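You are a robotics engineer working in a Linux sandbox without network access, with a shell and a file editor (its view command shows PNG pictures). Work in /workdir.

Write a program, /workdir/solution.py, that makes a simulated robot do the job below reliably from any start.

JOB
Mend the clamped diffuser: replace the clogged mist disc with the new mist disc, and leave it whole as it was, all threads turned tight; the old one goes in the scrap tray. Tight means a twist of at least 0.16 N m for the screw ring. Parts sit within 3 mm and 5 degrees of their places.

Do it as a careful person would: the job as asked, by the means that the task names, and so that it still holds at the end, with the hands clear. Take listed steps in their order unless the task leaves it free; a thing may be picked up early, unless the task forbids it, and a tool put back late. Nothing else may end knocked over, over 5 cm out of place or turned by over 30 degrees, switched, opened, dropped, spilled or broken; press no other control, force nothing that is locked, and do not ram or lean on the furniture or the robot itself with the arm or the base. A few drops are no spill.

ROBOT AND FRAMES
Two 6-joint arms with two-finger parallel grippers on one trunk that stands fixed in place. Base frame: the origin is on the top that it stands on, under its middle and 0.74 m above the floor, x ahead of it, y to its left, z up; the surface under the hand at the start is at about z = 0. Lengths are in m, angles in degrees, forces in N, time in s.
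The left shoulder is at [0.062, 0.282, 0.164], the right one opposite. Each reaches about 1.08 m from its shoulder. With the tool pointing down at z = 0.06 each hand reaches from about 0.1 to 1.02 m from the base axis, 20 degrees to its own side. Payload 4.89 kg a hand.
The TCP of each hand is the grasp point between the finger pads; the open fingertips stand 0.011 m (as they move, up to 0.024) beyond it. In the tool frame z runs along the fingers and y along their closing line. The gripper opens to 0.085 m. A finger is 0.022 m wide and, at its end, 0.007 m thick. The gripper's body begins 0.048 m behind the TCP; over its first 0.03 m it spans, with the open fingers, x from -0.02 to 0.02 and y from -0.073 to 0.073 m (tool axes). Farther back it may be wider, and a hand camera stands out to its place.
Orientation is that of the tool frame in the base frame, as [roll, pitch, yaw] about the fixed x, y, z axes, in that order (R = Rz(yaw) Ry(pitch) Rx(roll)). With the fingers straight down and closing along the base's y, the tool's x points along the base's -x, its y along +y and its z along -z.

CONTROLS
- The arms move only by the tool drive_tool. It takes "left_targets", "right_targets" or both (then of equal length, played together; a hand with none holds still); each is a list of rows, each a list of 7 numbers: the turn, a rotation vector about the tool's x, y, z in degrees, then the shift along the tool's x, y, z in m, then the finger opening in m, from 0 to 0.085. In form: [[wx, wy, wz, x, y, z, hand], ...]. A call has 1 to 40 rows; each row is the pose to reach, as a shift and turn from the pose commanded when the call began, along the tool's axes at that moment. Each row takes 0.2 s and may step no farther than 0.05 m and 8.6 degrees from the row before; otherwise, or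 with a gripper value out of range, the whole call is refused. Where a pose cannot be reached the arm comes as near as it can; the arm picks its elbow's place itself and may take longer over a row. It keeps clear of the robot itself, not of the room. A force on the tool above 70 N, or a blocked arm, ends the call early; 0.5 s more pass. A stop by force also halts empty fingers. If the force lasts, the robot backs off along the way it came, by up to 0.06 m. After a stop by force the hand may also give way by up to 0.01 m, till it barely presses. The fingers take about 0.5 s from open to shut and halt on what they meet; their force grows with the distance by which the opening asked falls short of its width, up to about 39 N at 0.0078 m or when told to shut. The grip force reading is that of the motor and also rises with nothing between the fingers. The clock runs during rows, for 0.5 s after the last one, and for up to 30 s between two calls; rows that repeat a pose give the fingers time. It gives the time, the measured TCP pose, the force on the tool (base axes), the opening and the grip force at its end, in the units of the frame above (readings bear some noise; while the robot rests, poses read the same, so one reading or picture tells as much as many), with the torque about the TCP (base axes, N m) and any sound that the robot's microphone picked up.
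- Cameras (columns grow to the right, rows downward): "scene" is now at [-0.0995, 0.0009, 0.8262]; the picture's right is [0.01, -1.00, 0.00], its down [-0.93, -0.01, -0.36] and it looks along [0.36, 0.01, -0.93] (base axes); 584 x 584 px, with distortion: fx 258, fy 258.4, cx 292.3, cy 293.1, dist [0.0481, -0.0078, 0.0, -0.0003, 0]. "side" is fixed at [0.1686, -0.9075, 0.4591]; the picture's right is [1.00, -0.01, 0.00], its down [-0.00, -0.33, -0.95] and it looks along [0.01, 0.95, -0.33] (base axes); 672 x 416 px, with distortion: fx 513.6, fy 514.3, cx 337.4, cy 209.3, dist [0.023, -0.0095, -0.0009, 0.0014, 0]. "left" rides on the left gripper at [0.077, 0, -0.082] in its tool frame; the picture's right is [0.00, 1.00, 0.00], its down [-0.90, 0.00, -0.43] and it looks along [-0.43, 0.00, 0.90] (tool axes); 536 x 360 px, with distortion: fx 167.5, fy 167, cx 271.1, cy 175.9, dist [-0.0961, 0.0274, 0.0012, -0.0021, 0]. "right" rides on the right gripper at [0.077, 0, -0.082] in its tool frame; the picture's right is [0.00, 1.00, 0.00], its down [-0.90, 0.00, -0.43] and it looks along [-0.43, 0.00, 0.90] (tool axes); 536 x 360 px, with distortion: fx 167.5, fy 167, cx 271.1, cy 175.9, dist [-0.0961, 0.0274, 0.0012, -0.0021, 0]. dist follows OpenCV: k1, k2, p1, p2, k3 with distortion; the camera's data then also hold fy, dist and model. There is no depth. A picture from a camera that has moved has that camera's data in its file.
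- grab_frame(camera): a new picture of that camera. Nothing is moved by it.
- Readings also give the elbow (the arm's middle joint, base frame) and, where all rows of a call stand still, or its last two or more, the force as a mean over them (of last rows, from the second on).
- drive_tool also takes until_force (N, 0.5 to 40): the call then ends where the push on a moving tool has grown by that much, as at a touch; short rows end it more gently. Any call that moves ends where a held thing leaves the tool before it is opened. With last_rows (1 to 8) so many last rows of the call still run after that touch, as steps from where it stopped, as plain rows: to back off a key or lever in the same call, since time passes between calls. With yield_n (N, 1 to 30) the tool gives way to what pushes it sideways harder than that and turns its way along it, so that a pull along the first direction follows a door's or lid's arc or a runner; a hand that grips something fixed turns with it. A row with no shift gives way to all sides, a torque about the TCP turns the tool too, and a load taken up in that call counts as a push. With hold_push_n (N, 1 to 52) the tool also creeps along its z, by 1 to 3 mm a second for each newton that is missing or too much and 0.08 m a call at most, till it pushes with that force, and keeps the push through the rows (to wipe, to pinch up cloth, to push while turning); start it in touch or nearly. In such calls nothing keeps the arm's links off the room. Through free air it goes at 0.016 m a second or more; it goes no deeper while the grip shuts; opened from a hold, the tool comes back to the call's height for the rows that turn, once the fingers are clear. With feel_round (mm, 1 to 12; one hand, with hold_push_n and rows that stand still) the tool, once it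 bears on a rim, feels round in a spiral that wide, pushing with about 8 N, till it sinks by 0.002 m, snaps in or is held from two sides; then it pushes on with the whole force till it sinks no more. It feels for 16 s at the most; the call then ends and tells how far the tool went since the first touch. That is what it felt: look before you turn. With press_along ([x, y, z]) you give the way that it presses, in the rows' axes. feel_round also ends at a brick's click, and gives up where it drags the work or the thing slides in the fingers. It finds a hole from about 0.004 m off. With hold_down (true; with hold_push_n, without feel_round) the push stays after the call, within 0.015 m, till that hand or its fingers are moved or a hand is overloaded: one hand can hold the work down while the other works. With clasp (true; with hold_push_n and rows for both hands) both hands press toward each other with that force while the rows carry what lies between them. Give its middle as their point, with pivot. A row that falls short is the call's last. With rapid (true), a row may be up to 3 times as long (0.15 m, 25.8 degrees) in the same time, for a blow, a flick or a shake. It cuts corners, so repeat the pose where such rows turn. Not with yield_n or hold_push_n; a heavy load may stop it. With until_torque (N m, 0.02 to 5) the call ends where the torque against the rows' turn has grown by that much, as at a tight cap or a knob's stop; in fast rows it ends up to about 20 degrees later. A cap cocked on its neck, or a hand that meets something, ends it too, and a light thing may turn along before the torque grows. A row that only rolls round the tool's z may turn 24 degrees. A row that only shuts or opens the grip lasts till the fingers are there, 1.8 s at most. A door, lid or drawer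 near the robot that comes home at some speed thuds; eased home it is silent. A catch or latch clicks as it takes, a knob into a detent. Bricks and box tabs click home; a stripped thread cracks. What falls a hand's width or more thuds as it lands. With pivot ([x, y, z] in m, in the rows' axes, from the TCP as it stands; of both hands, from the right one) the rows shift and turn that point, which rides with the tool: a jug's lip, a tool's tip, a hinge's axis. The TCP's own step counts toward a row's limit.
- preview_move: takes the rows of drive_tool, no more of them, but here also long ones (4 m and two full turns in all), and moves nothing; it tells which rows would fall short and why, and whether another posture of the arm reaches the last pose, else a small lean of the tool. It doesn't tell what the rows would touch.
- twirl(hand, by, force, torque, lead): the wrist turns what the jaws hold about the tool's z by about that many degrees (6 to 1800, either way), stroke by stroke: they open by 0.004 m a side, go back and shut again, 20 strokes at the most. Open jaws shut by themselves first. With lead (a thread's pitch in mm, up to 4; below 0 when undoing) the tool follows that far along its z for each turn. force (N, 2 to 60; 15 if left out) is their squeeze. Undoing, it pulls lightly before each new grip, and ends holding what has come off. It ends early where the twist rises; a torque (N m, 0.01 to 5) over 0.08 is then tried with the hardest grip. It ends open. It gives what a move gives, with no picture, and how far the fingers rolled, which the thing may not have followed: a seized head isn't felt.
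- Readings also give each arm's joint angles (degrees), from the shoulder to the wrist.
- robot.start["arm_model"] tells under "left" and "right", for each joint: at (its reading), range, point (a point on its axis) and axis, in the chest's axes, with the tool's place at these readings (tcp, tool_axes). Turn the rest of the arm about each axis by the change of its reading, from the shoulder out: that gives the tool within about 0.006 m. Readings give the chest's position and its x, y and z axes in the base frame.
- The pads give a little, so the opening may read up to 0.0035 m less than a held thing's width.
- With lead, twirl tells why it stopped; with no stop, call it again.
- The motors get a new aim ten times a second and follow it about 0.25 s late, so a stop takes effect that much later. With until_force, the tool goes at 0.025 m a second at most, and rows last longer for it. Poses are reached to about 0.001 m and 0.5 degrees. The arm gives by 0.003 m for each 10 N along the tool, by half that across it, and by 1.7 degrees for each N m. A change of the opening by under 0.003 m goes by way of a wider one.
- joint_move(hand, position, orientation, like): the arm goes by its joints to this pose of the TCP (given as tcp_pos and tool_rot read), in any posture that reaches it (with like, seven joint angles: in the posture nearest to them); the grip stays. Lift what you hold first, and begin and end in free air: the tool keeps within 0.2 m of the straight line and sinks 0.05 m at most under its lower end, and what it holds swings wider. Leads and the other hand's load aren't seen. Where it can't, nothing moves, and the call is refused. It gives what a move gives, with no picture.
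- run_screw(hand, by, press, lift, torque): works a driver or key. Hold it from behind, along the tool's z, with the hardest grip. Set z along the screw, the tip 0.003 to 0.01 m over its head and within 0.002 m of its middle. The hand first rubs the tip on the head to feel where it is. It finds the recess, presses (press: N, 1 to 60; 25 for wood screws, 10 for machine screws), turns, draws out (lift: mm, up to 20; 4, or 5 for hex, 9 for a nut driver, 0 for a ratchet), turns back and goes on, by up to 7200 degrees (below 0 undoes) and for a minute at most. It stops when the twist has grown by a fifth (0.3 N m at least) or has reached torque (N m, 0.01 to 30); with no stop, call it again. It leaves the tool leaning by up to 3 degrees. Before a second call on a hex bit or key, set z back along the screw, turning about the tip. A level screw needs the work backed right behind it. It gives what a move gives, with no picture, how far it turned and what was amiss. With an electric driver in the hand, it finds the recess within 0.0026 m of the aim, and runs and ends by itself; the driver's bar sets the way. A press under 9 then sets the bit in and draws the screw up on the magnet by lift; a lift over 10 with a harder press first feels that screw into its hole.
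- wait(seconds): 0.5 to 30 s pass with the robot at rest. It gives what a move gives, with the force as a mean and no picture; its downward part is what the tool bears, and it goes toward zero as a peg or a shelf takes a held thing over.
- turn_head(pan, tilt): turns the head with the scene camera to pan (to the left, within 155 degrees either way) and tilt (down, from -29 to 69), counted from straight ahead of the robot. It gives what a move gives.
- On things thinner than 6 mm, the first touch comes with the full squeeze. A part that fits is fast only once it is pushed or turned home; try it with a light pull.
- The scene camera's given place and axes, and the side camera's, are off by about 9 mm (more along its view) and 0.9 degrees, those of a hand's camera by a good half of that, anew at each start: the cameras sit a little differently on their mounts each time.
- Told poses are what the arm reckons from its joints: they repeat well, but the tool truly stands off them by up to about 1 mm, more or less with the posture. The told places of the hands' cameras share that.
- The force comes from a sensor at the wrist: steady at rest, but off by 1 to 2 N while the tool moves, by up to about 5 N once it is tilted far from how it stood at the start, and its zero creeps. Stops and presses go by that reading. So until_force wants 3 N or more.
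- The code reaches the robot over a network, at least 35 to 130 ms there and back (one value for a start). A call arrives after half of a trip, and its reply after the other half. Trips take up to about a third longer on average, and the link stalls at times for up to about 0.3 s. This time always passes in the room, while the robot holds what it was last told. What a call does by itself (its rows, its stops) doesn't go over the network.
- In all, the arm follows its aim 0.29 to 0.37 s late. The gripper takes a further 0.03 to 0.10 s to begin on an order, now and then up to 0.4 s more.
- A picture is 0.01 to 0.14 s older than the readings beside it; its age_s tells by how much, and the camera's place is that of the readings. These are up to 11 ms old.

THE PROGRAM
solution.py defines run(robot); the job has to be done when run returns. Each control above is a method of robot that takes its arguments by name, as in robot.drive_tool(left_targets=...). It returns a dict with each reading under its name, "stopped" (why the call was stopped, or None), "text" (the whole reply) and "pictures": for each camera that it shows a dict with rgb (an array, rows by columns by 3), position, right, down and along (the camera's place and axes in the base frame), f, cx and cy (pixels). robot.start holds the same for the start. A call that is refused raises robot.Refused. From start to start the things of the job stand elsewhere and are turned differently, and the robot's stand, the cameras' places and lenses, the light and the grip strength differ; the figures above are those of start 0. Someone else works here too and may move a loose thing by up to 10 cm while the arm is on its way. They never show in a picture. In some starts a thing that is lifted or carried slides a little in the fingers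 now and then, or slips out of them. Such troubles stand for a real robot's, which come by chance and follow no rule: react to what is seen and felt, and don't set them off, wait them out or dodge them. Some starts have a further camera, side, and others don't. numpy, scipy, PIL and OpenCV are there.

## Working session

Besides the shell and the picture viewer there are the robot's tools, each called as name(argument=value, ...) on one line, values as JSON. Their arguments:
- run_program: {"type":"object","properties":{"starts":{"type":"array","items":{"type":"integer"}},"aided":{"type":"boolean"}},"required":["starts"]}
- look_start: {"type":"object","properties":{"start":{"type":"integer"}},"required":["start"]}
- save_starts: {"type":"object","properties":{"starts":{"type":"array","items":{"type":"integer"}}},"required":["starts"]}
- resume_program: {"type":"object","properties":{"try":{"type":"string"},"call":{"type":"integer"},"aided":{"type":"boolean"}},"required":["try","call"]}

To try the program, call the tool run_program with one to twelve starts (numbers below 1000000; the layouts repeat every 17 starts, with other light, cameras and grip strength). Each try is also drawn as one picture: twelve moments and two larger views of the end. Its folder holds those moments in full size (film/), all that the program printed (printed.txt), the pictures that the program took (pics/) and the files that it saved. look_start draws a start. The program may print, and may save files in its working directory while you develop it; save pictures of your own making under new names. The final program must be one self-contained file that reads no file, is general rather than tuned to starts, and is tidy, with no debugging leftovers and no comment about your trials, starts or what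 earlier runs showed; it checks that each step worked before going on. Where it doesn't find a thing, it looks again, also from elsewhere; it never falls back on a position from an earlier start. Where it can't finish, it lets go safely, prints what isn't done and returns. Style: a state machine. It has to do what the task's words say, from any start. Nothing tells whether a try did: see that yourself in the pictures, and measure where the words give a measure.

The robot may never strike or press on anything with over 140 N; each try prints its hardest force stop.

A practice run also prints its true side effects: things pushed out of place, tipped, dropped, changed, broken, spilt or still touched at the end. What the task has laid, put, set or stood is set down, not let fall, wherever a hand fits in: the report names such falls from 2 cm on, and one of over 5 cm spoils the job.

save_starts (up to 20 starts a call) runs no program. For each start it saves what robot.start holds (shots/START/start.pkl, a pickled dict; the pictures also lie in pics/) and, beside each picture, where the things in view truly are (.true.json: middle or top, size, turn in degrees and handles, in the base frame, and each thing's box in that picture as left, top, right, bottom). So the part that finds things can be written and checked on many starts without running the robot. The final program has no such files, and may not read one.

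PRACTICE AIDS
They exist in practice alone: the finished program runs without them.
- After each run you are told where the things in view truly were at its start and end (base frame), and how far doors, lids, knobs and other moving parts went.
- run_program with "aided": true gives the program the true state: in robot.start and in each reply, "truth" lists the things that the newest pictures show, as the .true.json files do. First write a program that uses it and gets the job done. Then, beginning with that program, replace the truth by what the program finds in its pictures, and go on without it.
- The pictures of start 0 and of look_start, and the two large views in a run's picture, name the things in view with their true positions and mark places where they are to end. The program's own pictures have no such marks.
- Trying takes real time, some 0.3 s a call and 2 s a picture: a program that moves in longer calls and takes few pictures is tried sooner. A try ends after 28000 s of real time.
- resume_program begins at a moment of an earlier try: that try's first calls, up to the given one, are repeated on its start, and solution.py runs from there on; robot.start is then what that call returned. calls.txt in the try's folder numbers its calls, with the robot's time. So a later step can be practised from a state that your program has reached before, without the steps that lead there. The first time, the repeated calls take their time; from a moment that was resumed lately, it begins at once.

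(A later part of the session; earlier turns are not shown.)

run_program(starts=[0,1,2,4,5,6,7,8,9,12], aided=true)

```text
start 0: the program ran to its end; ended at 536 s after 164 calls; force stops 0; side effects: none; picture: runs/014_start0/film.png
truly, at the start (base frame, m): mist disc middle [0.049, 0.184, 0.009], turned -109.0 degrees; diffuser chimney middle [0.12, 0.05, 0.108], turned -90.0 degrees; scrap tray top [0.17, -0.23, 0.004], turned -94.0 degrees; kitchen roll middle [0.51, 0.36, 0.115], turned -50.0 degrees; leaflet middle [0.377, -0.037, 0.133], turned -88.0 degrees
truly, at the end (base frame, m): mist disc middle [0.12, 0.05, 0.089], turned -136.0 degrees; screw ring middle [0.12, 0.05, 0.09], turned -33.0 degrees; diffuser chimney middle [0.12, 0.05, 0.108], turned -95.0 degrees; clogged mist disc middle [0.169, -0.233, 0.013], turned -129.0 degrees; scrap tray top [0.17, -0.23, 0.004], turned -94.0 degrees; kitchen roll middle [0.51, 0.36, 0.115], turned -50.0 degrees; bean tin middle [0.1, -1.07, 0.025], turned -82.0 degrees
The diffuser is mended.

start 1: the program ran to its end; ended at 568 s after 178 calls; force stops 0; side effects: none; picture: runs/014_start1/film.png
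truly, at the start (base frame, m): mist disc middle [0.211, 0.233, 0.009], turned 60.0 degrees; screw ring middle [0.12, 0.05, 0.09], turned -90.0 degrees; diffuser chimney middle [0.12, 0.05, 0.108], turned -90.0 degrees; scrap tray top [0.17, -0.23, 0.004], turned -94.0 degrees; kitchen roll middle [0.51, 0.36, 0.115], turned -50.0 degrees; leaflet middle [0.428, 0.007, 0.133], turned -105.0 degrees
truly, at the end (base frame, m): mist disc middle [0.121, 0.05, 0.089], turned 62.0 degrees; screw ring middle [0.12, 0.05, 0.09], turned -140.0 degrees; diffuser chimney middle [0.12, 0.049, 0.108], turned -130.0 degrees; clogged mist disc middle [0.167, -0.233, 0.013], turned -129.0 degrees; scrap tray top [0.17, -0.23, 0.004], turned -94.0 degrees; kitchen roll middle [0.51, 0.36, 0.115], turned -50.0 degrees; bean tin middle [0.1, -1.07, 0.025], turned -82.0 degrees
The diffuser is mended.

start 2: the program ran to its end; ended at 549 s after 167 calls; force stops 0; side effects: none; picture: runs/014_start2/film.png
truly, at the start (base frame, m): mist disc middle [0.03, 0.195, 0.009], turned -145.0 degrees; screw ring middle [0.12, 0.15, 0.09], turned -90.0 degrees; diffuser chimney middle [0.12, 0.15, 0.108], turned -90.0 degrees; clogged mist disc middle [0.12, 0.15, 0.089], turned -90.0 degrees; scrap tray top [0.17, -0.13, 0.004], turned -94.0 degrees; kitchen roll middle [0.51, 0.46, 0.115], turned -50.0 degrees; leaflet middle [0.402, 0.09, 0.133], turned -101.0 degrees
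truly, at the end (base frame, m): mist disc middle [0.119, 0.151, 0.089], turned 162.0 degrees; screw ring middle [0.12, 0.15, 0.09], turned -57.0 degrees; diffuser chimney middle [0.12, 0.15, 0.108], turned -105.0 degrees; clogged mist disc middle [0.17, -0.131, 0.013], turned -122.0 degrees; scrap tray top [0.17, -0.13, 0.004], turned -94.0 degrees; kitchen roll middle [0.51, 0.46, 0.115], turned -50.0 degrees; bean tin middle [0.1, -0.97, 0.025], turned -82.0 degrees
The diffuser is mended.

start 4: the program ran to its end; ended at 612 s after 178 calls; force stops 0; side effects: none; picture: runs/014_start4/film.png
truly, at the start (base frame, m): mist disc middle [0.264, -0.387, 0.009], turned 28.0 degrees; screw ring middle [0.08, -0.15, 0.09], turned 90.0 degrees; diffuser chimney middle [0.08, -0.15, 0.108], turned 90.0 degrees; clogged mist disc middle [0.08, -0.15, 0.089], turned 90.0 degrees; scrap tray top [0.03, 0.13, 0.004], turned 86.0 degrees
truly, at the end (base frame, m): mist disc middle [0.079, -0.149, 0.089], turned -7.0 degrees; screw ring middle [0.08, -0.15, 0.09], turned 115.0 degrees; diffuser chimney middle [0.08, -0.149, 0.108], turned 45.0 degrees; clogged mist disc middle [0.028, 0.132, 0.013], turned 96.0 degrees; scrap tray top [0.03, 0.13, 0.004], turned 86.0 degrees
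The diffuser is mended.

start 5: the program ran to its end; ended at 584 s after 182 calls; force stops 0; side effects: none; picture: runs/014_start5/film.png
truly, at the start (base frame, m): screw ring middle [0.07, 0.15, 0.09], turned -90.0 degrees; diffuser chimney middle [0.07, 0.15, 0.108], turned -90.0 degrees; clogged mist disc middle [0.07, 0.15, 0.089], turned -90.0 degrees; scrap tray top [0.12, -0.13, 0.004], turned -94.0 degrees; kitchen roll middle [0.46, 0.46, 0.115], turned -50.0 degrees
truly, at the end (base frame, m): mist disc middle [0.07, 0.149, 0.089], turned 59.0 degrees; screw ring middle [0.07, 0.15, 0.09], turned -169.0 degrees; diffuser chimney middle [0.071, 0.15, 0.108], turned -105.0 degrees; clogged mist disc middle [0.119, -0.129, 0.013], turned -87.0 degrees; scrap tray top [0.12, -0.131, 0.004], turned -94.0 degrees; kitchen roll middle [0.46, 0.46, 0.115], turned -50.0 degrees; bean tin middle [0.05, -0.97, 0.025], turned -82.0 degrees
The diffuser is mended.

start 6: the program ran to its end; ended at 488 s after 161 calls; force stops 0; side effects: none; picture: runs/014_start6/film.png
truly, at the start (base frame, m): mist disc middle [0.221, 0.249, 0.009], turned -121.0 degrees; screw ring middle [0.12, 0.05, 0.09], turned -90.0 degrees; diffuser chimney middle [0.12, 0.05, 0.108], turned -90.0 degrees; clogged mist disc middle [0.12, 0.05, 0.089], turned -90.0 degrees; scrap tray top [0.17, -0.23, 0.004], turned -94.0 degrees; kitchen roll middle [0.51, 0.36, 0.115], turned -50.0 degrees; leaflet middle [0.387, -0.033, 0.133], turned -80.0 degrees
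truly, at the end (base frame, m): mist disc middle [0.121, 0.05, 0.089], turned -123.0 degrees; screw ring middle [0.12, 0.05, 0.09], turned -128.0 degrees; diffuser chimney middle [0.121, 0.05, 0.108], turned -76.0 degrees; clogged mist disc middle [0.171, -0.228, 0.013], turned -115.0 degrees; scrap tray top [0.17, -0.23, 0.004], turned -94.0 degrees; kitchen roll middle [0.51, 0.36, 0.115], turned -50.0 degrees; bean tin middle [0.1, -1.07, 0.025], turned -82.0 degrees
The diffuser is mended.

start 7: the program ran to its end; ended at 633 s after 187 calls; force stops 0; side effects: none; picture: runs/014_start7/film.png
truly, at the start (base frame, m): mist disc middle [0.181, 0.289, 0.009], turned 125.0 degrees; diffuser chimney middle [0.12, 0.15, 0.108], turned -90.0 degrees; scrap tray top [0.17, -0.13, 0.004], turned -94.0 degrees; kitchen roll middle [0.51, 0.46, 0.115], turned -50.0 degrees; leaflet middle [0.385, 0.023, 0.133], turned -94.0 degrees; scrap tray middle [0.17, -0.13, 0.013], turned -94.0 degrees
truly, at the end (base frame, m): mist disc middle [0.12, 0.15, 0.089], turned 125.0 degrees; screw ring middle [0.12, 0.15, 0.09], turned -62.0 degrees; diffuser chimney middle [0.12, 0.15, 0.108], turned -119.0 degrees; clogged mist disc middle [0.168, -0.128, 0.013], turned -121.0 degrees; scrap tray top [0.17, -0.13, 0.004], turned -94.0 degrees; kitchen roll middle [0.51, 0.46, 0.115], turned -50.0 degrees; bean tin middle [0.1, -0.97, 0.025], turned -82.0 degrees
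The diffuser is mended.

start 8: the program ran to its end; ended at 523 s after 165 calls; force stops 0; side effects: none; picture: runs/014_start8/film.png
truly, at the start (base frame, m): mist disc middle [0.108, 0.187, 0.009], turned 56.0 degrees; diffuser chimney middle [0.12, 0.05, 0.108], turned -90.0 degrees; scrap tray top [0.17, -0.23, 0.004], turned -94.0 degrees; kitchen roll middle [0.51, 0.36, 0.115], turned -50.0 degrees; leaflet middle [0.413, 0.041, 0.133], turned -85.0 degrees
truly, at the end (base frame, m): mist disc middle [0.12, 0.05, 0.089], turned 64.0 degrees; screw ring middle [0.12, 0.05, 0.09], turned -143.0 degrees; diffuser chimney middle [0.12, 0.048, 0.108], turned -90.0 degrees; clogged mist disc middle [0.171, -0.232, 0.013], turned -114.0 degrees; scrap tray top [0.17, -0.23, 0.004], turned -94.0 degrees; kitchen roll middle [0.51, 0.36, 0.115], turned -50.0 degrees; bean tin middle [0.1, -1.07, 0.025], turned -82.0 degrees
The diffuser is mended.

start 9: the program ran to its end; ended at 498 s after 151 calls; force stops 0; side effects: none; picture: runs/014_start9/film.png
truly, at the start (base frame, m): mist disc middle [0.219, -0.151, 0.009], turned 22.0 degrees; screw ring middle [0.13, -0.1, 0.09], turned 90.0 degrees; diffuser chimney middle [0.13, -0.1, 0.108], turned 90.0 degrees; clogged mist disc middle [0.13, -0.1, 0.089], turned 90.0 degrees; scrap tray top [0.08, 0.18, 0.004], turned 86.0 degrees
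truly, at the end (base frame, m): mist disc middle [0.13, -0.101, 0.089], turned 59.0 degrees; screw ring middle [0.13, -0.1, 0.09], turned 133.0 degrees; diffuser chimney middle [0.13, -0.099, 0.108], turned 61.0 degrees; clogged mist disc middle [0.078, 0.182, 0.013], turned 97.0 degrees; scrap tray top [0.08, 0.18, 0.004], turned 86.0 degrees
The diffuser is mended.

start 12: the program ran to its end; ended at 497 s after 150 calls; force stops 0; side effects: none; picture: runs/014_start12/film.png
truly, at the start (base frame, m): mist disc middle [0.171, 0.174, 0.009], turned 77.0 degrees; screw ring middle [0.07, 0.1, 0.09], turned -90.0 degrees; diffuser chimney middle [0.07, 0.1, 0.108], turned -90.0 degrees; clogged mist disc middle [0.07, 0.1, 0.089], turned -90.0 degrees; scrap tray top [0.12, -0.18, 0.004], turned -94.0 degrees; kitchen roll middle [0.46, 0.41, 0.115], turned -50.0 degrees; leaflet middle [0.369, -0.016, 0.133], turned -85.0 degrees
truly, at the end (base frame, m): mist disc middle [0.07, 0.1, 0.089], turned 35.0 degrees; screw ring middle [0.07, 0.1, 0.09], turned 17.0 degrees; diffuser chimney middle [0.07, 0.1, 0.108], turned -90.0 degrees; clogged mist disc middle [0.123, -0.18, 0.013], turned -127.0 degrees; scrap tray top [0.12, -0.18, 0.004], turned -94.0 degrees; kitchen roll middle [0.46, 0.41, 0.115], turned -50.0 degrees; bean tin middle [0.05, -1.02, 0.025], turned -82.0 degrees
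The diffuser is mended.
```

```bash
cd /workdir; ls runs | tail -20; wc -l work/p*.py work/dev.py solution.py; cat work/build.sh
```

```text
010_start5
010_start6
010_start7
010_start8
010_start9
012_start6
013_start0
013_start3
013_start4
013_start5
014_start0
014_start1
014_start12
014_start2
014_start4
014_start5
014_start6
014_start7
014_start8
014_start9
    18 work/p0_head.py
    37 work/p1_parts.py
   236 work/p2_geom.py
   224 work/p3_vision.py
   118 work/p4_hand.py
   441 work/p5_job.py
    15 work/prof.py
    65 work/dev.py
  1139 solution.py
  2293 total
cd /workdir/work
if [ "$1" = final ]; then cat p0_head.py p1_parts.py p2_geom.py p3_vision.py p4_hand.py p5_job.py > ../solution.py; else cat p0_head.py p1_parts.py p2_geom.py p3_vision.py p4_hand.py p5_job.py dev.py $1 > ../solution.py; fi
python3 -m py_compile ../solution.py && wc -l ../solution.py
```

```bash
cd /workdir/work; cat p0_head.py p1_parts.py p2_geom.py
```

```text
"""Mends the clamped diffuser: the clogged mist disc is replaced with the new one.

A state machine leads through the job.  All things are found with the hand
cameras, which are calibrated on the diffuser itself.  A hand's pose is
(x, y, z, yaw, lean): the tool points down, is turned by yaw and, where room
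is short, leans about its closing line.  Lengths are in m, angles in degrees.
"""
from collections import Counter
from contextlib import suppress
from dataclasses import dataclass
from functools import cached_property

import cv2
import numpy as np
from scipy import ndimage
from scipy.optimize import least_squares
from scipy.spatial.distance import cdist
from scipy.spatial.transform import Rotation


# --------------------------------------------------------------------- parts

@dataclass(frozen=True)
class Circle:
    """A round edge; arc is how far it can be seen to both sides of its nearest point."""
    radius: float
    height: float
    arc: float = 180.0


@dataclass(frozen=True)
class Part:
    """Heights count from the part's foot; seat is the foot's height in the diffuser."""
    name: str
    colour: str
    radius: float
    height: float
    seat: float
    grasp: float
    circles: tuple


CHIMNEY = Part("chimney", "white", 0.030, 0.064, 0.076, 0.031,
               (Circle(0.0096, 0.064), Circle(0.0127, 0.064), Circle(0.0295, 0.0315, 130)))
RING = Part("screw ring", "grey", 0.023, 0.022, 0.079, 0.0285,
            (Circle(0.0087, 0.022), Circle(0.0219, 0.022), Circle(0.0222, 0.0, 60)))
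OLD_DISC = Part("clogged disc", "brown", 0.012, 0.018, 0.080, 0.0335,
                (Circle(0.0119, 0.018), Circle(0.0112, 0.0, 70)))
NEW_DISC = Part("new disc", "blue", 0.012, 0.018, 0.080, 0.0335,
                (Circle(0.0086, 0.018), Circle(0.0119, 0.018), Circle(0.0112, 0.0, 70)))
BODY = (Circle(0.042, 0.0833), Circle(0.0325, 0.0833))
NECK_TOP = 0.087
THREAD_PITCH_MM, THREAD_LENGTH = 2, 0.006
TIGHT = 0.28
TRAY_RADIUS, TRAY_FLOOR, TRAY_RIM = 0.064, 0.004, 0.025


# ------------------------------------------------------------ robot and room

UP, LEVEL = np.eye(3)[2], np.eye(3)[:2]
SIGN = {"left": 1, "right": -1}
OTHER = {"left": "right", "right": "left"}
ARM_BASE = {side: np.array([0.06, 0.42 * sign]) for side, sign in SIGN.items()}
SHOULDER_Z, UPPER_ARM, FOREARM = 0.164, 0.425, 0.392
TOOL_OFFSET, WRIST_LENGTH, TOOL_LENGTH = 0.134, 0.1, 0.242
NEAREST, LONGEST_SPAN = 0.258, 0.79
WIDE_OPEN = 0.085
TALLEST, HIGH_Z = 0.29, 0.4
AMPLE, SELF_GUARD = 0.025, 0.012
UPPER_BALLS, LOWER_BALLS, HAND_BALLS = slice(12), slice(12, None), slice(34, None)


def level(degrees):
    angle = np.radians(degrees)
    return np.stack([np.cos(angle), np.sin(angle), 0 * angle], axis=-1)


def tool_frame(poses):
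    """The tool's axes as columns, for one pose or many."""
    poses = np.asarray(poses, float)
    return Rotation.from_euler("ZY", poses[..., 3:] + [0, 180], degrees=True).as_matrix()


def heading(side, points):
    """The way an arm faces when its last joint is over a point."""
    offset = np.asarray(points)[..., :2] - ARM_BASE[side]
    distance = np.maximum(np.linalg.norm(offset, axis=-1), TOOL_OFFSET)
    return np.degrees(np.arctan2(offset[..., 1], offset[..., 0]) + SIGN[side] * np.arcsin(TOOL_OFFSET / distance))


def upright(side, point, wrist=0.0):
    """The pose at a point with the tool straight down, turned by wrist against the arm."""
    return np.r_[point, heading(side, point) + wrist, 0.0]


def resting_pose(side, outward):
    """A pose high above the table, with the arm turned away from the middle."""
    facing = SIGN[side] * outward
    offset = 0.45 * level(facing) + TOOL_OFFSET * level(facing - SIGN[side] * 90)
    return np.r_[ARM_BASE[side] + offset[:2], HIGH_Z, facing, 0.0]


def shifted(pose, shift):
    return pose + np.r_[shift, 0.0, 0.0]


def grasp_pose(part, foot, yaw, lean=0.0):
    """The pose that holds a part standing at foot."""
    fingers = tool_frame([0, 0, 0, yaw, lean])[:, 2]
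    return np.r_[foot + part.height / 2 * UP - (part.grasp - part.height / 2) * fingers, yaw, lean]


def hover_pose(part, grasp):
    """The pose, back along the fingers from a grasp, from which the part is looked at."""
    return shifted(grasp, (part.grasp - part.height - 0.045) * tool_frame(grasp)[:, 2])


def subdivide(side, corners, step):
    """Poses on arcs round the arm's base from corner to corner, the first corner left out."""
    poses = []
    for a, b in zip(corners, corners[1:]):
        ends = [complex(*(pose[:2] - ARM_BASE[side])) for pose in (a, b)]
        radii, angles = np.abs(ends), np.angle(ends)
        length = np.linalg.norm([radii.max() * np.ptp(angles), np.ptp(radii), b[2] - a[2]])
        count = int(np.ceil(max(length / step, np.linalg.norm(b[3:] - a[3:]) / 8.0) - 1e-6))
        for t in np.linspace(0, 1, count + 1)[1:]:
            offset = (radii @ [1 - t, t]) * np.exp(1j * (angles @ [1 - t, t]))
            poses.append(np.r_[ARM_BASE[side] + [offset.real, offset.imag], a[2:] + t * (b[2:] - a[2:])])
    return np.array(poses or corners[-1:])


def arm_balls(side, poses, opening, load=None):
    """Balls that cover an arm and its load: centres (poses, balls, 3), radii, and which poses it can take."""
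    poses = np.atleast_2d(poses)
    tcp = poses[:, :3]
    x, y, z = np.moveaxis(tool_frame(poses), -1, 0)
    last_joint = tcp - TOOL_LENGTH * z
    facing = heading(side, last_joint)
    ahead, inward = level(facing), level(facing - 90 * SIGN[side])
    onward = SIGN[side] * np.cross(inward, z)
    onward /= np.linalg.norm(onward, axis=1, keepdims=True)
    shoulder = np.r_[ARM_BASE[side], SHOULDER_Z] + 0 * tcp
    wrist = last_joint - WRIST_LENGTH * onward - TOOL_OFFSET * inward
    out, rise = ((wrist - shoulder) * ahead).sum(1), wrist[:, 2] - SHOULDER_Z
    span = np.hypot(out, rise)
    slant = np.arctan2(out, rise) - np.arccos(np.clip(
        (UPPER_ARM ** 2 + span ** 2 - FOREARM ** 2) / (2 * UPPER_ARM * span), -1, 1))
    elbow = shoulder + UPPER_ARM * (np.sin(slant)[:, None] * ahead + np.cos(slant)[:, None] * UP)
    links = [
        (shoulder + 0.06 * inward, shoulder + 0.155 * inward, 0.066, 3),
        (shoulder + 0.138 * inward, elbow + 0.138 * inward, 0.056, 9),
        (elbow + 0.155 * inward, elbow, 0.064, 4),
        (elbow, wrist, 0.044, 9),
        (wrist - 0.015 * inward, wrist + TOOL_OFFSET * inward, 0.045, 5),
        (wrist + TOOL_OFFSET * inward - 0.02 * onward, last_joint, 0.045, 4),
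        (tcp - 0.26 * z, tcp - 0.085 * z, 0.042, 6),
    ]
    balls = [(a + t * (b - a), radius) for a, b, radius, count in links for t in np.linspace(0, 1, count)]
    tip = 0.024 - 0.013 * (opening / WIDE_OPEN) ** 3
    for way in (-y, y):
        finger = tcp + way * opening / 2
        balls += [(finger + 0.002 * way + (tip - 0.011) * z, 0.011),
                  (finger + 0.006 * way - 0.008 * z, 0.012),
                  (finger + 0.010 * way - 0.030 * z, 0.016),
                  (tcp + (0.034 + opening / 4) * way - 0.062 * z, 0.02)]
    balls += [(tcp + 0.085 * x - 0.098 * z, 0.026), (tcp - 0.034 * x - 0.075 * z, 0.026)]
    if load:
        balls.append((tcp + (load.grasp - 0.7 * load.radius) * z, 1.2 * load.radius))
    distance = np.linalg.norm(last_joint[:, :2] - ARM_BASE[side], axis=1)
    possible = ((distance >= NEAREST) & (span <= LONGEST_SPAN) & (np.abs(facing) < 160)
                & (np.abs(poses[:, 3] - facing) < 162))
    return np.stack([centre for centre, _ in balls], axis=1), np.array([r for _, r in balls]), possible


def post_distance(points, x, y, radius, top):
    """Signed distance from an upright cylinder that stands on the table."""
    aside = np.hypot(points[..., 0] - x, points[..., 1] - y) - radius
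    above = points[..., 2] - top
    return np.hypot(np.maximum(aside, 0), np.maximum(above, 0)) + np.minimum(np.maximum(aside, above), 0)


def mast_distance(points):
    """Distance from the robot's camera mast: its foot, its bracket, its pole and its head."""
    foot = post_distance(points, 0.0, 0.0, 0.05, 0.08)
    beyond = np.abs(points - [-0.02, 0.0, 0.1]) - [0.096, 0.029, 0.017]
    bracket = np.linalg.norm(np.maximum(beyond, 0), axis=-1) + np.minimum(beyond.max(-1), 0)
    root, way = np.array([-0.003, 0.0, 0.115]), np.array([-0.218, 0.0, 0.976])
    along = np.clip((points - root) @ way, 0, 0.7)
    pole = np.linalg.norm(points - root - along[..., None] * way, axis=-1) - 0.021
    head = np.linalg.norm(points - [-0.15, 0.0, 0.8], axis=-1) - 0.12
    return np.minimum.reduce([foot, bracket, pole, head])


class Room:
    """What stands in the arms' way: the robot, the job's things (posts) and other clutter."""

    CELL = 0.01
    CORNER = np.array([-0.5, -0.8, 0.0])
    SHAPE = (120, 160, 34)

    def __init__(self):
        self.points = self.CORNER + self.CELL * np.moveaxis(np.indices(self.SHAPE), 0, -1)
        self.empty = np.zeros(self.SHAPE, bool)
        self.covered = np.zeros(self.SHAPE[:2], bool)
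        self.posts = {}
        self.arms = {}
        self.clutter = np.ones(self.SHAPE)
        self.bare = np.zeros(self.SHAPE[:2])

    def hidden_by_arms(self, eye, arms):
        """The cells of the table that the arms hide from a point."""
        rays = self.points[:, :, 0] - eye
        rays /= np.linalg.norm(rays, axis=-1, keepdims=True)
        hidden = np.zeros(self.SHAPE[:2], bool)
        for side, pose in arms.items():
            centres, radii, _ = arm_balls(side, pose, WIDE_OPEN)
            centres = np.r_[centres[0, :-2], [[*ARM_BASE[side], z] for z in (0.02, 0.1, 0.17)]] - eye
            radii = np.r_[radii[:-2], [0.076] * 3] + 0.015
            along = np.maximum(rays @ centres.T, 0)
            hidden |= ((centres ** 2).sum(1) - along ** 2 < radii ** 2).any(-1)
        return hidden

    def carve(self, view, arms):
        """Notes what a new view shows: all is empty through which it sees the table."""
        table = ndimage.binary_erosion(view.table).astype(np.float32)
        self.empty[~self.empty] = sample(table, view.project(self.points[~self.empty])) > 0.5
        self.covered |= ((sample(1 - table, view.project(self.points[:, :, 0])) > 0.5)
                         & ~self.hidden_by_arms(view.position, arms))

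    def map_clutter(self):
        """Takes for clutter what covers the table and is neither the robot nor a known thing."""
        bare = self.empty[:, :, 0]
        patches, _ = ndimage.label(ndimage.binary_opening(bare, iterations=2))
        seen = (patches == 1 + np.argmax(np.bincount(patches.ravel(), minlength=2)[1:])).astype(np.uint8)
        top = cv2.fillConvexPoly(seen, cv2.convexHull(cv2.findNonZero(seen)), 1) > 0
        posts = [(0.0, 0.0, 0.05, 1.0), *[(*base, 0.08, 1.0) for base in ARM_BASE.values()], *self.posts.values()]
        known = np.minimum.reduce([post_distance(self.points[:, :, 0], *post) for post in posts]) < 0.035
        footprint = ndimage.binary_opening(top & self.covered & ~bare & ~known, iterations=2)
        heights = np.minimum(np.cumprod(~self.empty, axis=2).sum(2) * self.CELL, TALLEST) * footprint
        heights = ndimage.maximum_filter(heights, size=7) * ~known
        filled = (self.points[..., 2] < heights[..., None] - 1e-6) & ~self.empty
        if filled.any():
            self.clutter = self.CELL * (ndimage.distance_transform_edt(~filled) - 0.5)
        self.bare = self.CELL * ndimage.distance_transform_edt(bare)

    def distance(self, points, ignore=()):
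        """Distance of points from all that stands on the table."""
        cells = np.moveaxis((points - self.CORNER) / self.CELL, -1, 0)
        found = [mast_distance(points), ndimage.map_coordinates(self.clutter, cells, order=1, cval=1.0)]
        found += [post_distance(points, *post) for name, post in self.posts.items() if name not in ignore]
        return np.minimum.reduce(found)

    def clearance(self, side, poses, opening, load=None, ignore=(), other_pose=None):
        """For each pose, the gap between the arm and the nearest obstacle."""
        other = OTHER[side]
        centres, radii, possible = arm_balls(side, poses, opening, load)
        theirs, their_radii, _ = arm_balls(other, self.arms[other] if other_pose is None else other_pose, WIDE_OPEN)
        to_arm = np.minimum.reduce([
            (cdist(centres.reshape(-1, 3), theirs[0]) - their_radii).min(1).reshape(centres.shape[:2]),
            post_distance(centres, *ARM_BASE[other], 0.076, 0.1),
            post_distance(centres, *ARM_BASE[other], 0.064, 0.24)]) - radii
        hand, upper = centres[:, HAND_BALLS], centres[:, UPPER_BALLS]
        to_self = np.minimum((np.linalg.norm(hand[:, :, None] - upper[:, None], axis=-1) - radii[UPPER_BALLS]).min(2),
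                             post_distance(hand, *ARM_BASE[side], 0.076, 0.1)) - radii[HAND_BALLS]
        to_things = self.distance(centres[:, LOWER_BALLS], ignore) - radii[LOWER_BALLS]
        gaps = np.minimum.reduce([to_things.min(1), to_arm.min(1) - SELF_GUARD, to_self.min(1) - SELF_GUARD])
        return np.where(possible, gaps, -1.0)

    def route(self, side, start, goal, opening, load=None):
        """The corners of a low, short and clear way from start to goal (up, across, down), or None."""
        ends = sorted([start[2], goal[2]])
        heights = [ends[1], *[z for z in (0.11, 0.14, 0.17, 0.21, 0.27, 0.33, HIGH_Z) if z > ends[0]], ends[0]]
        at_ends = self.clearance(side, [start, goal], opening, load).min()
        needed, wanted = np.clip(at_ends - 0.003, -0.05, 0.004), np.clip(at_ends, 0.012, AMPLE)
        detours = [np.array([x, y]) for x in (0.14, 0.22, 0.30, 0.40) for y in np.arange(-0.3, 0.31, 0.1)]
        best_cost, best = np.inf, None
        for via in [None] + detours:
            for z in heights:
                corners = [start, *[np.r_[end[:2], max(z, end[2]), end[3:]] for end in (start, goal)], goal]
                if via is not None:
                    before, after = np.linalg.norm(via - start[:2]), np.linalg.norm(via - goal[:2])
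                    corners.insert(2, np.r_[via, z, (after * start[3:] + before * goal[3:]) / (before + after + 1e-9)])
                legs = np.diff(np.array(corners)[:, :3], axis=0)
                cost = np.linalg.norm(legs[:, :2], axis=1).sum() + np.abs(legs[:, 2]).sum() + 0.02 * (via is not None)
                if cost >= best_cost - 0.002:
                    continue
                gaps = self.clearance(side, subdivide(side, corners, 0.015), opening, load)
                cost += 0.5 * (np.maximum(1 - gaps / wanted, 0) ** 2).sum()
                if cost < best_cost and gaps.min() > needed:
                    best_cost, best = cost, corners[1:]
        return best
```

```bash
cd /workdir/work; cat p3_vision.py p4_hand.py
```

```text
# -------------------------------------------------------------------- vision

def sample(image, pixels, outside=0.0):
    """An image's values at pixels (..., 2), interpolated."""
    flat = np.clip(pixels, -9, 9999).reshape(-1, 2).astype(np.float32)
    grid = np.resize(flat, (len(flat) // 1024 + 1, 1024, 2))
    values = cv2.remap(image, grid, None, cv2.INTER_LINEAR, borderValue=(outside,) * 4)
    return values.reshape(-1, *image.shape[2:])[:len(flat)].reshape(*pixels.shape[:-1], *image.shape[2:])


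class Camera:
    """What is learnt about a hand's camera: its colour cast and the error of its mount."""

    def __init__(self):
        self.table_colour = None
        self.mount = np.zeros(6)

    def learn_table(self, views):
        """Takes the commonest colour on the ground before the robot for the table's."""
        ground = np.stack(np.meshgrid(np.arange(-0.05, 0.3, 0.005), np.arange(-0.35, 0.35, 0.005), [0.0]), -1)
        colours = np.concatenate([sample(cv2.GaussianBlur(view.rgb, (0, 0), 1), view.project(ground)).reshape(-1, 3)
                                  for view in views])
        colours = colours[colours[:, 1] > 45] + 6
        self.table_colour = np.median(colours / colours[:, 1:2], axis=0)


class View:
    """One picture of a hand's camera, with colours told against the table's colour."""

    def __init__(self, picture, camera):
        self.camera = camera
        self.rgb = picture["rgb"].astype(np.float32)
        self.told_position = np.array(picture["position"], float)
        self.told_axes = Rotation.from_matrix([picture[axis] for axis in ("right", "down", "along")]).as_matrix()
        self.focal = np.array([picture["f"], picture.get("fy", picture["f"])])
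        self.centre = np.array([picture["cx"], picture["cy"]])
        self.distortion = np.array(picture.get("dist", np.zeros(5)), float)

    @property
    def position(self):
        return self.told_position + self.camera.mount[:3] @ self.told_axes

    @property
    def axes(self):
        return Rotation.from_rotvec(self.camera.mount[3:]).as_matrix() @ self.told_axes

    def project(self, points):
        """Pixels of points (..., 3); points out of sight get pixels far outside."""
        local = (points - self.position) @ self.axes.T
        depth = np.maximum(local[..., 2], 1e-3)
        x, y = local[..., 0] / depth, local[..., 1] / depth
        k1, k2, p1, p2, k3 = self.distortion
        r2 = np.minimum(x * x + y * y, 4.0)
        radial = 1 + r2 * (k1 + r2 * (k2 + r2 * k3))
        bent = np.stack([x * radial + 2 * p1 * x * y + p2 * (r2 + 2 * x * x),
                         y * radial + 2 * p2 * x * y + p1 * (r2 + 2 * y * y)], axis=-1)
        return np.where((r2 < 4.0)[..., None], bent * self.focal + self.centre, -99.0)

    def at_height(self, pixels, z):
        """The points (x, y) at height z that pixels show."""
        lens = np.array([[self.focal[0], 0, self.centre[0]], [0, self.focal[1], self.centre[1]], [0, 0, 1]])
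        plain = cv2.undistortPoints(pixels.reshape(-1, 1, 2).astype(float), lens, self.distortion)[:, 0]
        rays = np.c_[plain, np.ones(len(plain))] @ self.axes
        return self.position[:2] + rays[:, :2] * (self.position[2] - z) / np.maximum(-rays[:, 2:], 1e-3)

    @cached_property
    def balanced(self):
        gain = self.camera.table_colour.mean() / self.camera.table_colour
        return cv2.GaussianBlur(self.rgb * gain.astype(np.float32), (0, 0), 0.7)

    @cached_property
    def tint(self):
        """Brightness, and how much redder and bluer than the table each pixel is."""
        smooth = cv2.GaussianBlur(self.balanced, (0, 0), 0.7)
        red, green, blue = np.log(np.moveaxis(smooth, -1, 0) + 6)
        return smooth.mean(-1), red - green, blue - green

    @cached_property
    def table(self):
        light, red, blue = self.tint
        return (np.abs(red + blue + 0.08) < 0.17) & (np.abs(red - blue) < 0.1) & (light > 42)

    def coloured(self, colour):
        """The pixels that have a colour."""
        light, red, blue = self.tint
        usual = np.median(light[self.table]) if self.table.any() else 128
        plain = (np.abs(red - blue) < 0.12) & (red + blue > 0.14)
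        return {"white": plain & (light > 1.2 * usual),
                "grey": plain & (light < 1.1 * usual) & (light > 0.25 * usual),
                "blue": (blue - red > 0.17) & (light > 25),
                "brown": (red - blue > 0.35) & (blue < -0.15) & (light > 25),
                "red": (red > 0.55) & (blue > -0.15)}[colour]

    def sightings(self, colour, radius, height):
        """Where patches of a colour and size lie on the table: rows of (x, y, weight)."""
        mask = cv2.morphologyEx(self.coloured(colour).astype(np.uint8), cv2.MORPH_CLOSE, np.ones((3, 3), np.uint8))
        angles = np.radians(np.arange(0, 360, 10))
        around = np.c_[np.cos(angles), np.sin(angles)] * (1.7 * radius + 0.35 * height + 0.008)
        table, found = self.table.astype(np.float32), []
        for contour in cv2.findContours(mask, cv2.RETR_EXTERNAL, cv2.CHAIN_APPROX_SIMPLE)[0]:
            hull = cv2.convexHull(contour)
            if cv2.contourArea(hull) < 12:
                continue
            patch = cv2.moments(self.at_height(hull, height).astype(np.float32) * 1000)
            size = np.sqrt(patch["m00"] / np.pi) / 1000 / radius
            if 0.6 < size < 1.7:
                middle = np.array([patch["m10"], patch["m01"]]) / patch["m00"] / 1000
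                alone = sample(table, self.project((middle + around) @ LEVEL)).mean()
                if alone > 0.3:
                    found.append([*middle, alone * min(size, 1.0) ** 2])
        return np.reshape(found, (-1, 3))

    @cached_property
    def colours(self):
        """Brightness and two colour differences: the channels in which edges are sought."""
        mix = np.array([[1 / 3, 1 / 3, 1 / 3], [0.8, 0.0, -0.8], [0.6, -1.2, 0.6]], np.float32)
        return self.balanced @ mix.T

    def outline(self, circles, feet):
        """Pixels and outward normals along the circles of a thing with its foot at feet (..., 3)."""
        feet = np.asarray(feet, float)
        towards = self.position - feet.reshape(-1, 3).mean(0)
        points, tangents = [], []
        for circle in circles:
            count = int(circle.arc / 180 * (24 + 1000 * circle.radius))
            angles = np.arctan2(towards[1], towards[0]) + np.radians(circle.arc) * np.linspace(-1, 1, count)
            way = np.c_[np.cos(angles), np.sin(angles), np.zeros(count)]
            points.append(circle.radius * way + circle.height * UP)
            tangents.append(np.cross(UP, way))
        points = feet[..., None, :] + np.concatenate(points)
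        pixels = self.project(points)
        along = self.project(points + 1e-4 * np.concatenate(tangents)) - pixels
        return pixels, along[..., ::-1] * [-1, 1] / (np.linalg.norm(along, axis=-1, keepdims=True) + 1e-9)

    def contrast(self, pixels, ways):
        """How much the colour changes across pixels in the given directions."""
        change = sample(self.colours, pixels + 0.75 * ways) - sample(self.colours, pixels - 0.75 * ways)
        return np.linalg.norm(change, axis=-1)

    def support(self, circles, feet):
        """How well the picture's edges agree with the circles, for each of the feet."""
        pixels, normals = self.outline(circles, feet)
        across, along = self.contrast(pixels, normals), self.contrast(pixels, normals[..., ::-1] * [-1, 1])
        return (np.sqrt(across + 2) - np.sqrt(along + 2)).mean(-1)

    def edges(self, circles, foot, reach):
        """The edge points within reach (pixels) of the outline, and how clear each is (0 to 1)."""
        pixels, normals = self.outline(circles, foot)
        steps = np.arange(-reach, reach + 0.01, 0.25)
        trail = pixels[:, None] + normals[:, None] * steps[:, None]
        contrast = ndimage.gaussian_filter(self.contrast(trail, normals[:, None]), (0.6, 1.2), mode="nearest")
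        rows, best = np.arange(len(pixels)), contrast.argmax(1)
        peak = np.clip(best, 1, len(steps) - 2)
        before, top, after = (contrast[rows, peak + k] for k in (-1, 0, 1))
        shift = steps[peak] + 0.125 * np.clip((before - after) / (before - 2 * top + after - 1e-9), -2, 2)
        found = pixels + normals * shift[:, None]
        along = self.contrast(found, normals[:, ::-1] * [-1, 1])
        return found, (best == peak) * np.clip((top - along) / 12, 0, 1)


def fit_circles(views, circles, foot_of, spread, reaches=(2.0, 1.5, 1.25)):
    """Fits numbers, near zero within spread, so that circles at foot_of(numbers) meet the edges.

    Returns the numbers and the share of the outline that lies on clear edges.
    """
    def misfit(numbers):
        foot, gaps = foot_of(numbers), []
        for view, (found, _) in zip(views, seen):
            pixels, normals = view.outline(circles, foot)
            gaps.append(((found - pixels) * normals).sum(1))
        return np.concatenate(gaps)

    spread = np.array(spread, float)
    numbers = np.zeros(len(spread))
    for reach in reaches:
        foot = foot_of(numbers)
        seen = [view.edges(circles, foot, reach) for view in views]
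        weights = np.concatenate([clear for _, clear in seen])
        numbers = least_squares(lambda x: np.r_[misfit(x) * weights, x / spread], numbers,
                                loss="soft_l1", f_scale=0.3, x_scale=spread).x
    return numbers, float(np.mean((np.abs(misfit(numbers)) < 0.7) * np.minimum(2 * weights, 1)))


def locate(views, circles, foot, ways, extents):
    """The foot of a thing, sought from foot within extents along ways, and how well it fits."""
    ways, foot = np.array(ways, float), np.array(foot, float)
    step = 0.006 * min(np.linalg.norm(view.position - foot - circles[0].height * UP) for view in views)
    offsets = np.stack(np.meshgrid(*[step * np.arange(-(e // step), e // step + 1) for e in extents]), -1)
    feet = foot + offsets.reshape(-1, len(ways)) @ ways
    best = feet[np.argmax(sum(view.support(circles, feet) for view in views))]
    numbers, quality = fit_circles(views, circles, lambda x: best + x @ ways, extents)
    return best + numbers @ ways, quality


def calibrate(views, guess):
    """Learns a camera's mount from views all round the diffuser; gives its foot and the fit."""
    camera = views[0].camera
    camera.mount = np.zeros(6)
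    seen = [locate([view], BODY, guess, [*LEVEL, 3 * view.axes[2]], (0.018, 0.018, 0.006))[0] for view in views]
    system = np.concatenate([np.c_[LEVEL.T, -view.axes.T] for view in views])
    first = least_squares(lambda x: system @ x - np.ravel(seen), np.r_[guess[:2], 0, 0, 0],
                          loss="soft_l1", f_scale=0.001, x_scale=0.001).x

    def foot_of(numbers):
        camera.mount = np.r_[first[2:], 0, 0, 0] + numbers[2:]
        return (first[:2] + numbers[:2]) @ LEVEL

    numbers, quality = fit_circles(views, BODY, foot_of, [0.005] * 5 + [0.008] * 3, (3.0, 2.0, 1.5, 1.25, 1.25))
    return foot_of(numbers), quality


def likely_places(views, colour, radius, height):
    """The places where the views show a thing, the best attested first."""
    left = np.concatenate([view.sightings(colour, radius, height) for view in views])
    places = []
    while len(left):
        near = cdist(left[:, :2], left[:, :2]) < 0.025 + 0.4 * radius
        group = near[np.argmax(near @ left[:, 2])]
        if left[group, 2].sum() > 0.45:
            places.append(np.average(left[group, :2], axis=0, weights=left[group, 2] ** 2) @ LEVEL)
        left = left[~group]
    return places


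# --------------------------------------------------------------------- hands

SQUEEZE, SLACK = 0.0075, 0.018
TOUCH = 6.0
SEEN, GLIMPSED = 0.48, 0.33


class Trouble(Exception):
    """A step did not work."""


class Hand:
    """One arm with its gripper and camera; every move starts from the measured pose."""

    def __init__(self, robot, side, room):
        self.robot, self.side, self.room = robot, side, room
        self.camera = Camera()
        self.opening = WIDE_OPEN
        self.outward = None
        self.diffuser = None
        self.load = None
        self.hold = None
        self.unreached = []
        self.note(robot.start)

    def note(self, reply):
        """Takes over a reply's readings and notices if the load has gone."""
        self.stopped = reply.get("stopped") or ""
        self.position = np.array(reply[f"{self.side}_tcp_pos"], float)
        self.frame = Rotation.from_euler("xyz", reply[f"{self.side}_tool_rot"], degrees=True).as_matrix()
        self.width = reply[f"{self.side}_opening"]
        joints = reply[f"{self.side}_joint angles"]
        yaw = np.degrees(np.arctan2(-self.frame[0, 1], self.frame[1, 1]))
        yaw += 360 * round((SIGN[self.side] * (joints[6] - joints[0]) - yaw) / 360)
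        self.pose = np.r_[self.position, yaw, np.degrees(np.arcsin(self.frame[2, 0]))]
        self.room.arms[self.side] = self.pose
        if self.load and not self.grips(self.load):
            lost, self.load = self.load, None
            raise Trouble(f"the {lost.name} slipped out of the fingers")

    def grips(self, part):
        return abs(self.width - 2 * part.radius) < 0.004

    @property
    def load_foot(self):
        return self.position + self.frame @ self.hold

    def drive(self, rows, **options):
        rows = [[*map(float, row), float(self.opening)] for row in rows]
        self.note(self.robot.drive_tool(**{f"{self.side}_targets": rows}, **options))

    def grip(self, opening):
        if opening != self.opening:
            self.opening = opening
            self.drive(np.zeros((1, 6)))

    def follow(self, corners, step=0.035, **options):
        """Moves through the corners and comes to rest; tells whether it got there."""
        poses = subdivide(self.side, [self.pose, *corners], step)
        while len(poses):
            within = np.cumprod(np.abs(poses[:38, 3] - self.pose[3]) < 160).sum()
            piece, poses = poses[:within], poses[within:]
            turns = Rotation.from_matrix(self.frame.T @ tool_frame(piece)).as_rotvec(degrees=True)
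            rows = np.c_[turns, (piece[:, :3] - self.position) @ self.frame]
            self.drive([*rows, rows[-1], rows[-1]], **options)
            if self.stopped or np.linalg.norm(piece[-1, :3] - self.position) > 0.008:
                return False
        return True

    def travel(self, goal):
        corners = self.room.route(self.side, self.pose, goal, max(self.opening, self.width), self.load)
        self.outward = None
        if corners is None or not self.follow(corners, 0.035 if self.load else 0.044):
            self.unreached.append(goal)
            raise Trouble(f"the {self.side} arm found no way through")

    def rise(self, z):
        if self.position[2] < z - 0.002:
            self.follow([shifted(self.pose, (z - self.position[2]) * UP)], 0.015)

    def rest(self, outward):
        if self.outward != outward:
            self.travel(resting_pose(self.side, outward))
            self.outward = outward

    def lower(self, depth):
        """Goes down by at most depth until it surely bears on something; tells whether it does."""
        goal = shifted(self.pose, -depth * UP)
        for _ in range(4):
            before = self.position[2]
            if self.follow([goal], 0.002, until_force=TOUCH):
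                return False
            if before - self.position[2] < 0.0008:
                break
        return True

    def twirl(self, degrees, **options):
        """Turns the ring along its thread until the twirl has a reason to stop."""
        self.note(self.robot.twirl(hand=self.side, by=degrees, force=25,
                                   lead=int(np.sign(degrees)) * THREAD_PITCH_MM, **options))
        self.opening = min(self.width, WIDE_OPEN)

    def look(self):
        return View(self.robot.grab_frame(camera=self.side)["pictures"][self.side], self.camera)

    def see(self, part, foot, extent, least=SEEN):
        """Where a part stands, within extent of foot, or None."""
        found, quality = locate([self.look()], part.circles, foot, LEVEL, (extent, extent))
        return found if quality > least else None

    def watch_load(self):
        """Measures how the load has slid in the fingers."""
        ways = [UP, self.frame[:, 1]]
        found, quality = locate([self.look()], self.load.circles, self.load_foot, ways, (0.009, 0.002))
        if quality > GLIMPSED:
            self.hold = (found - self.position) @ self.frame
```

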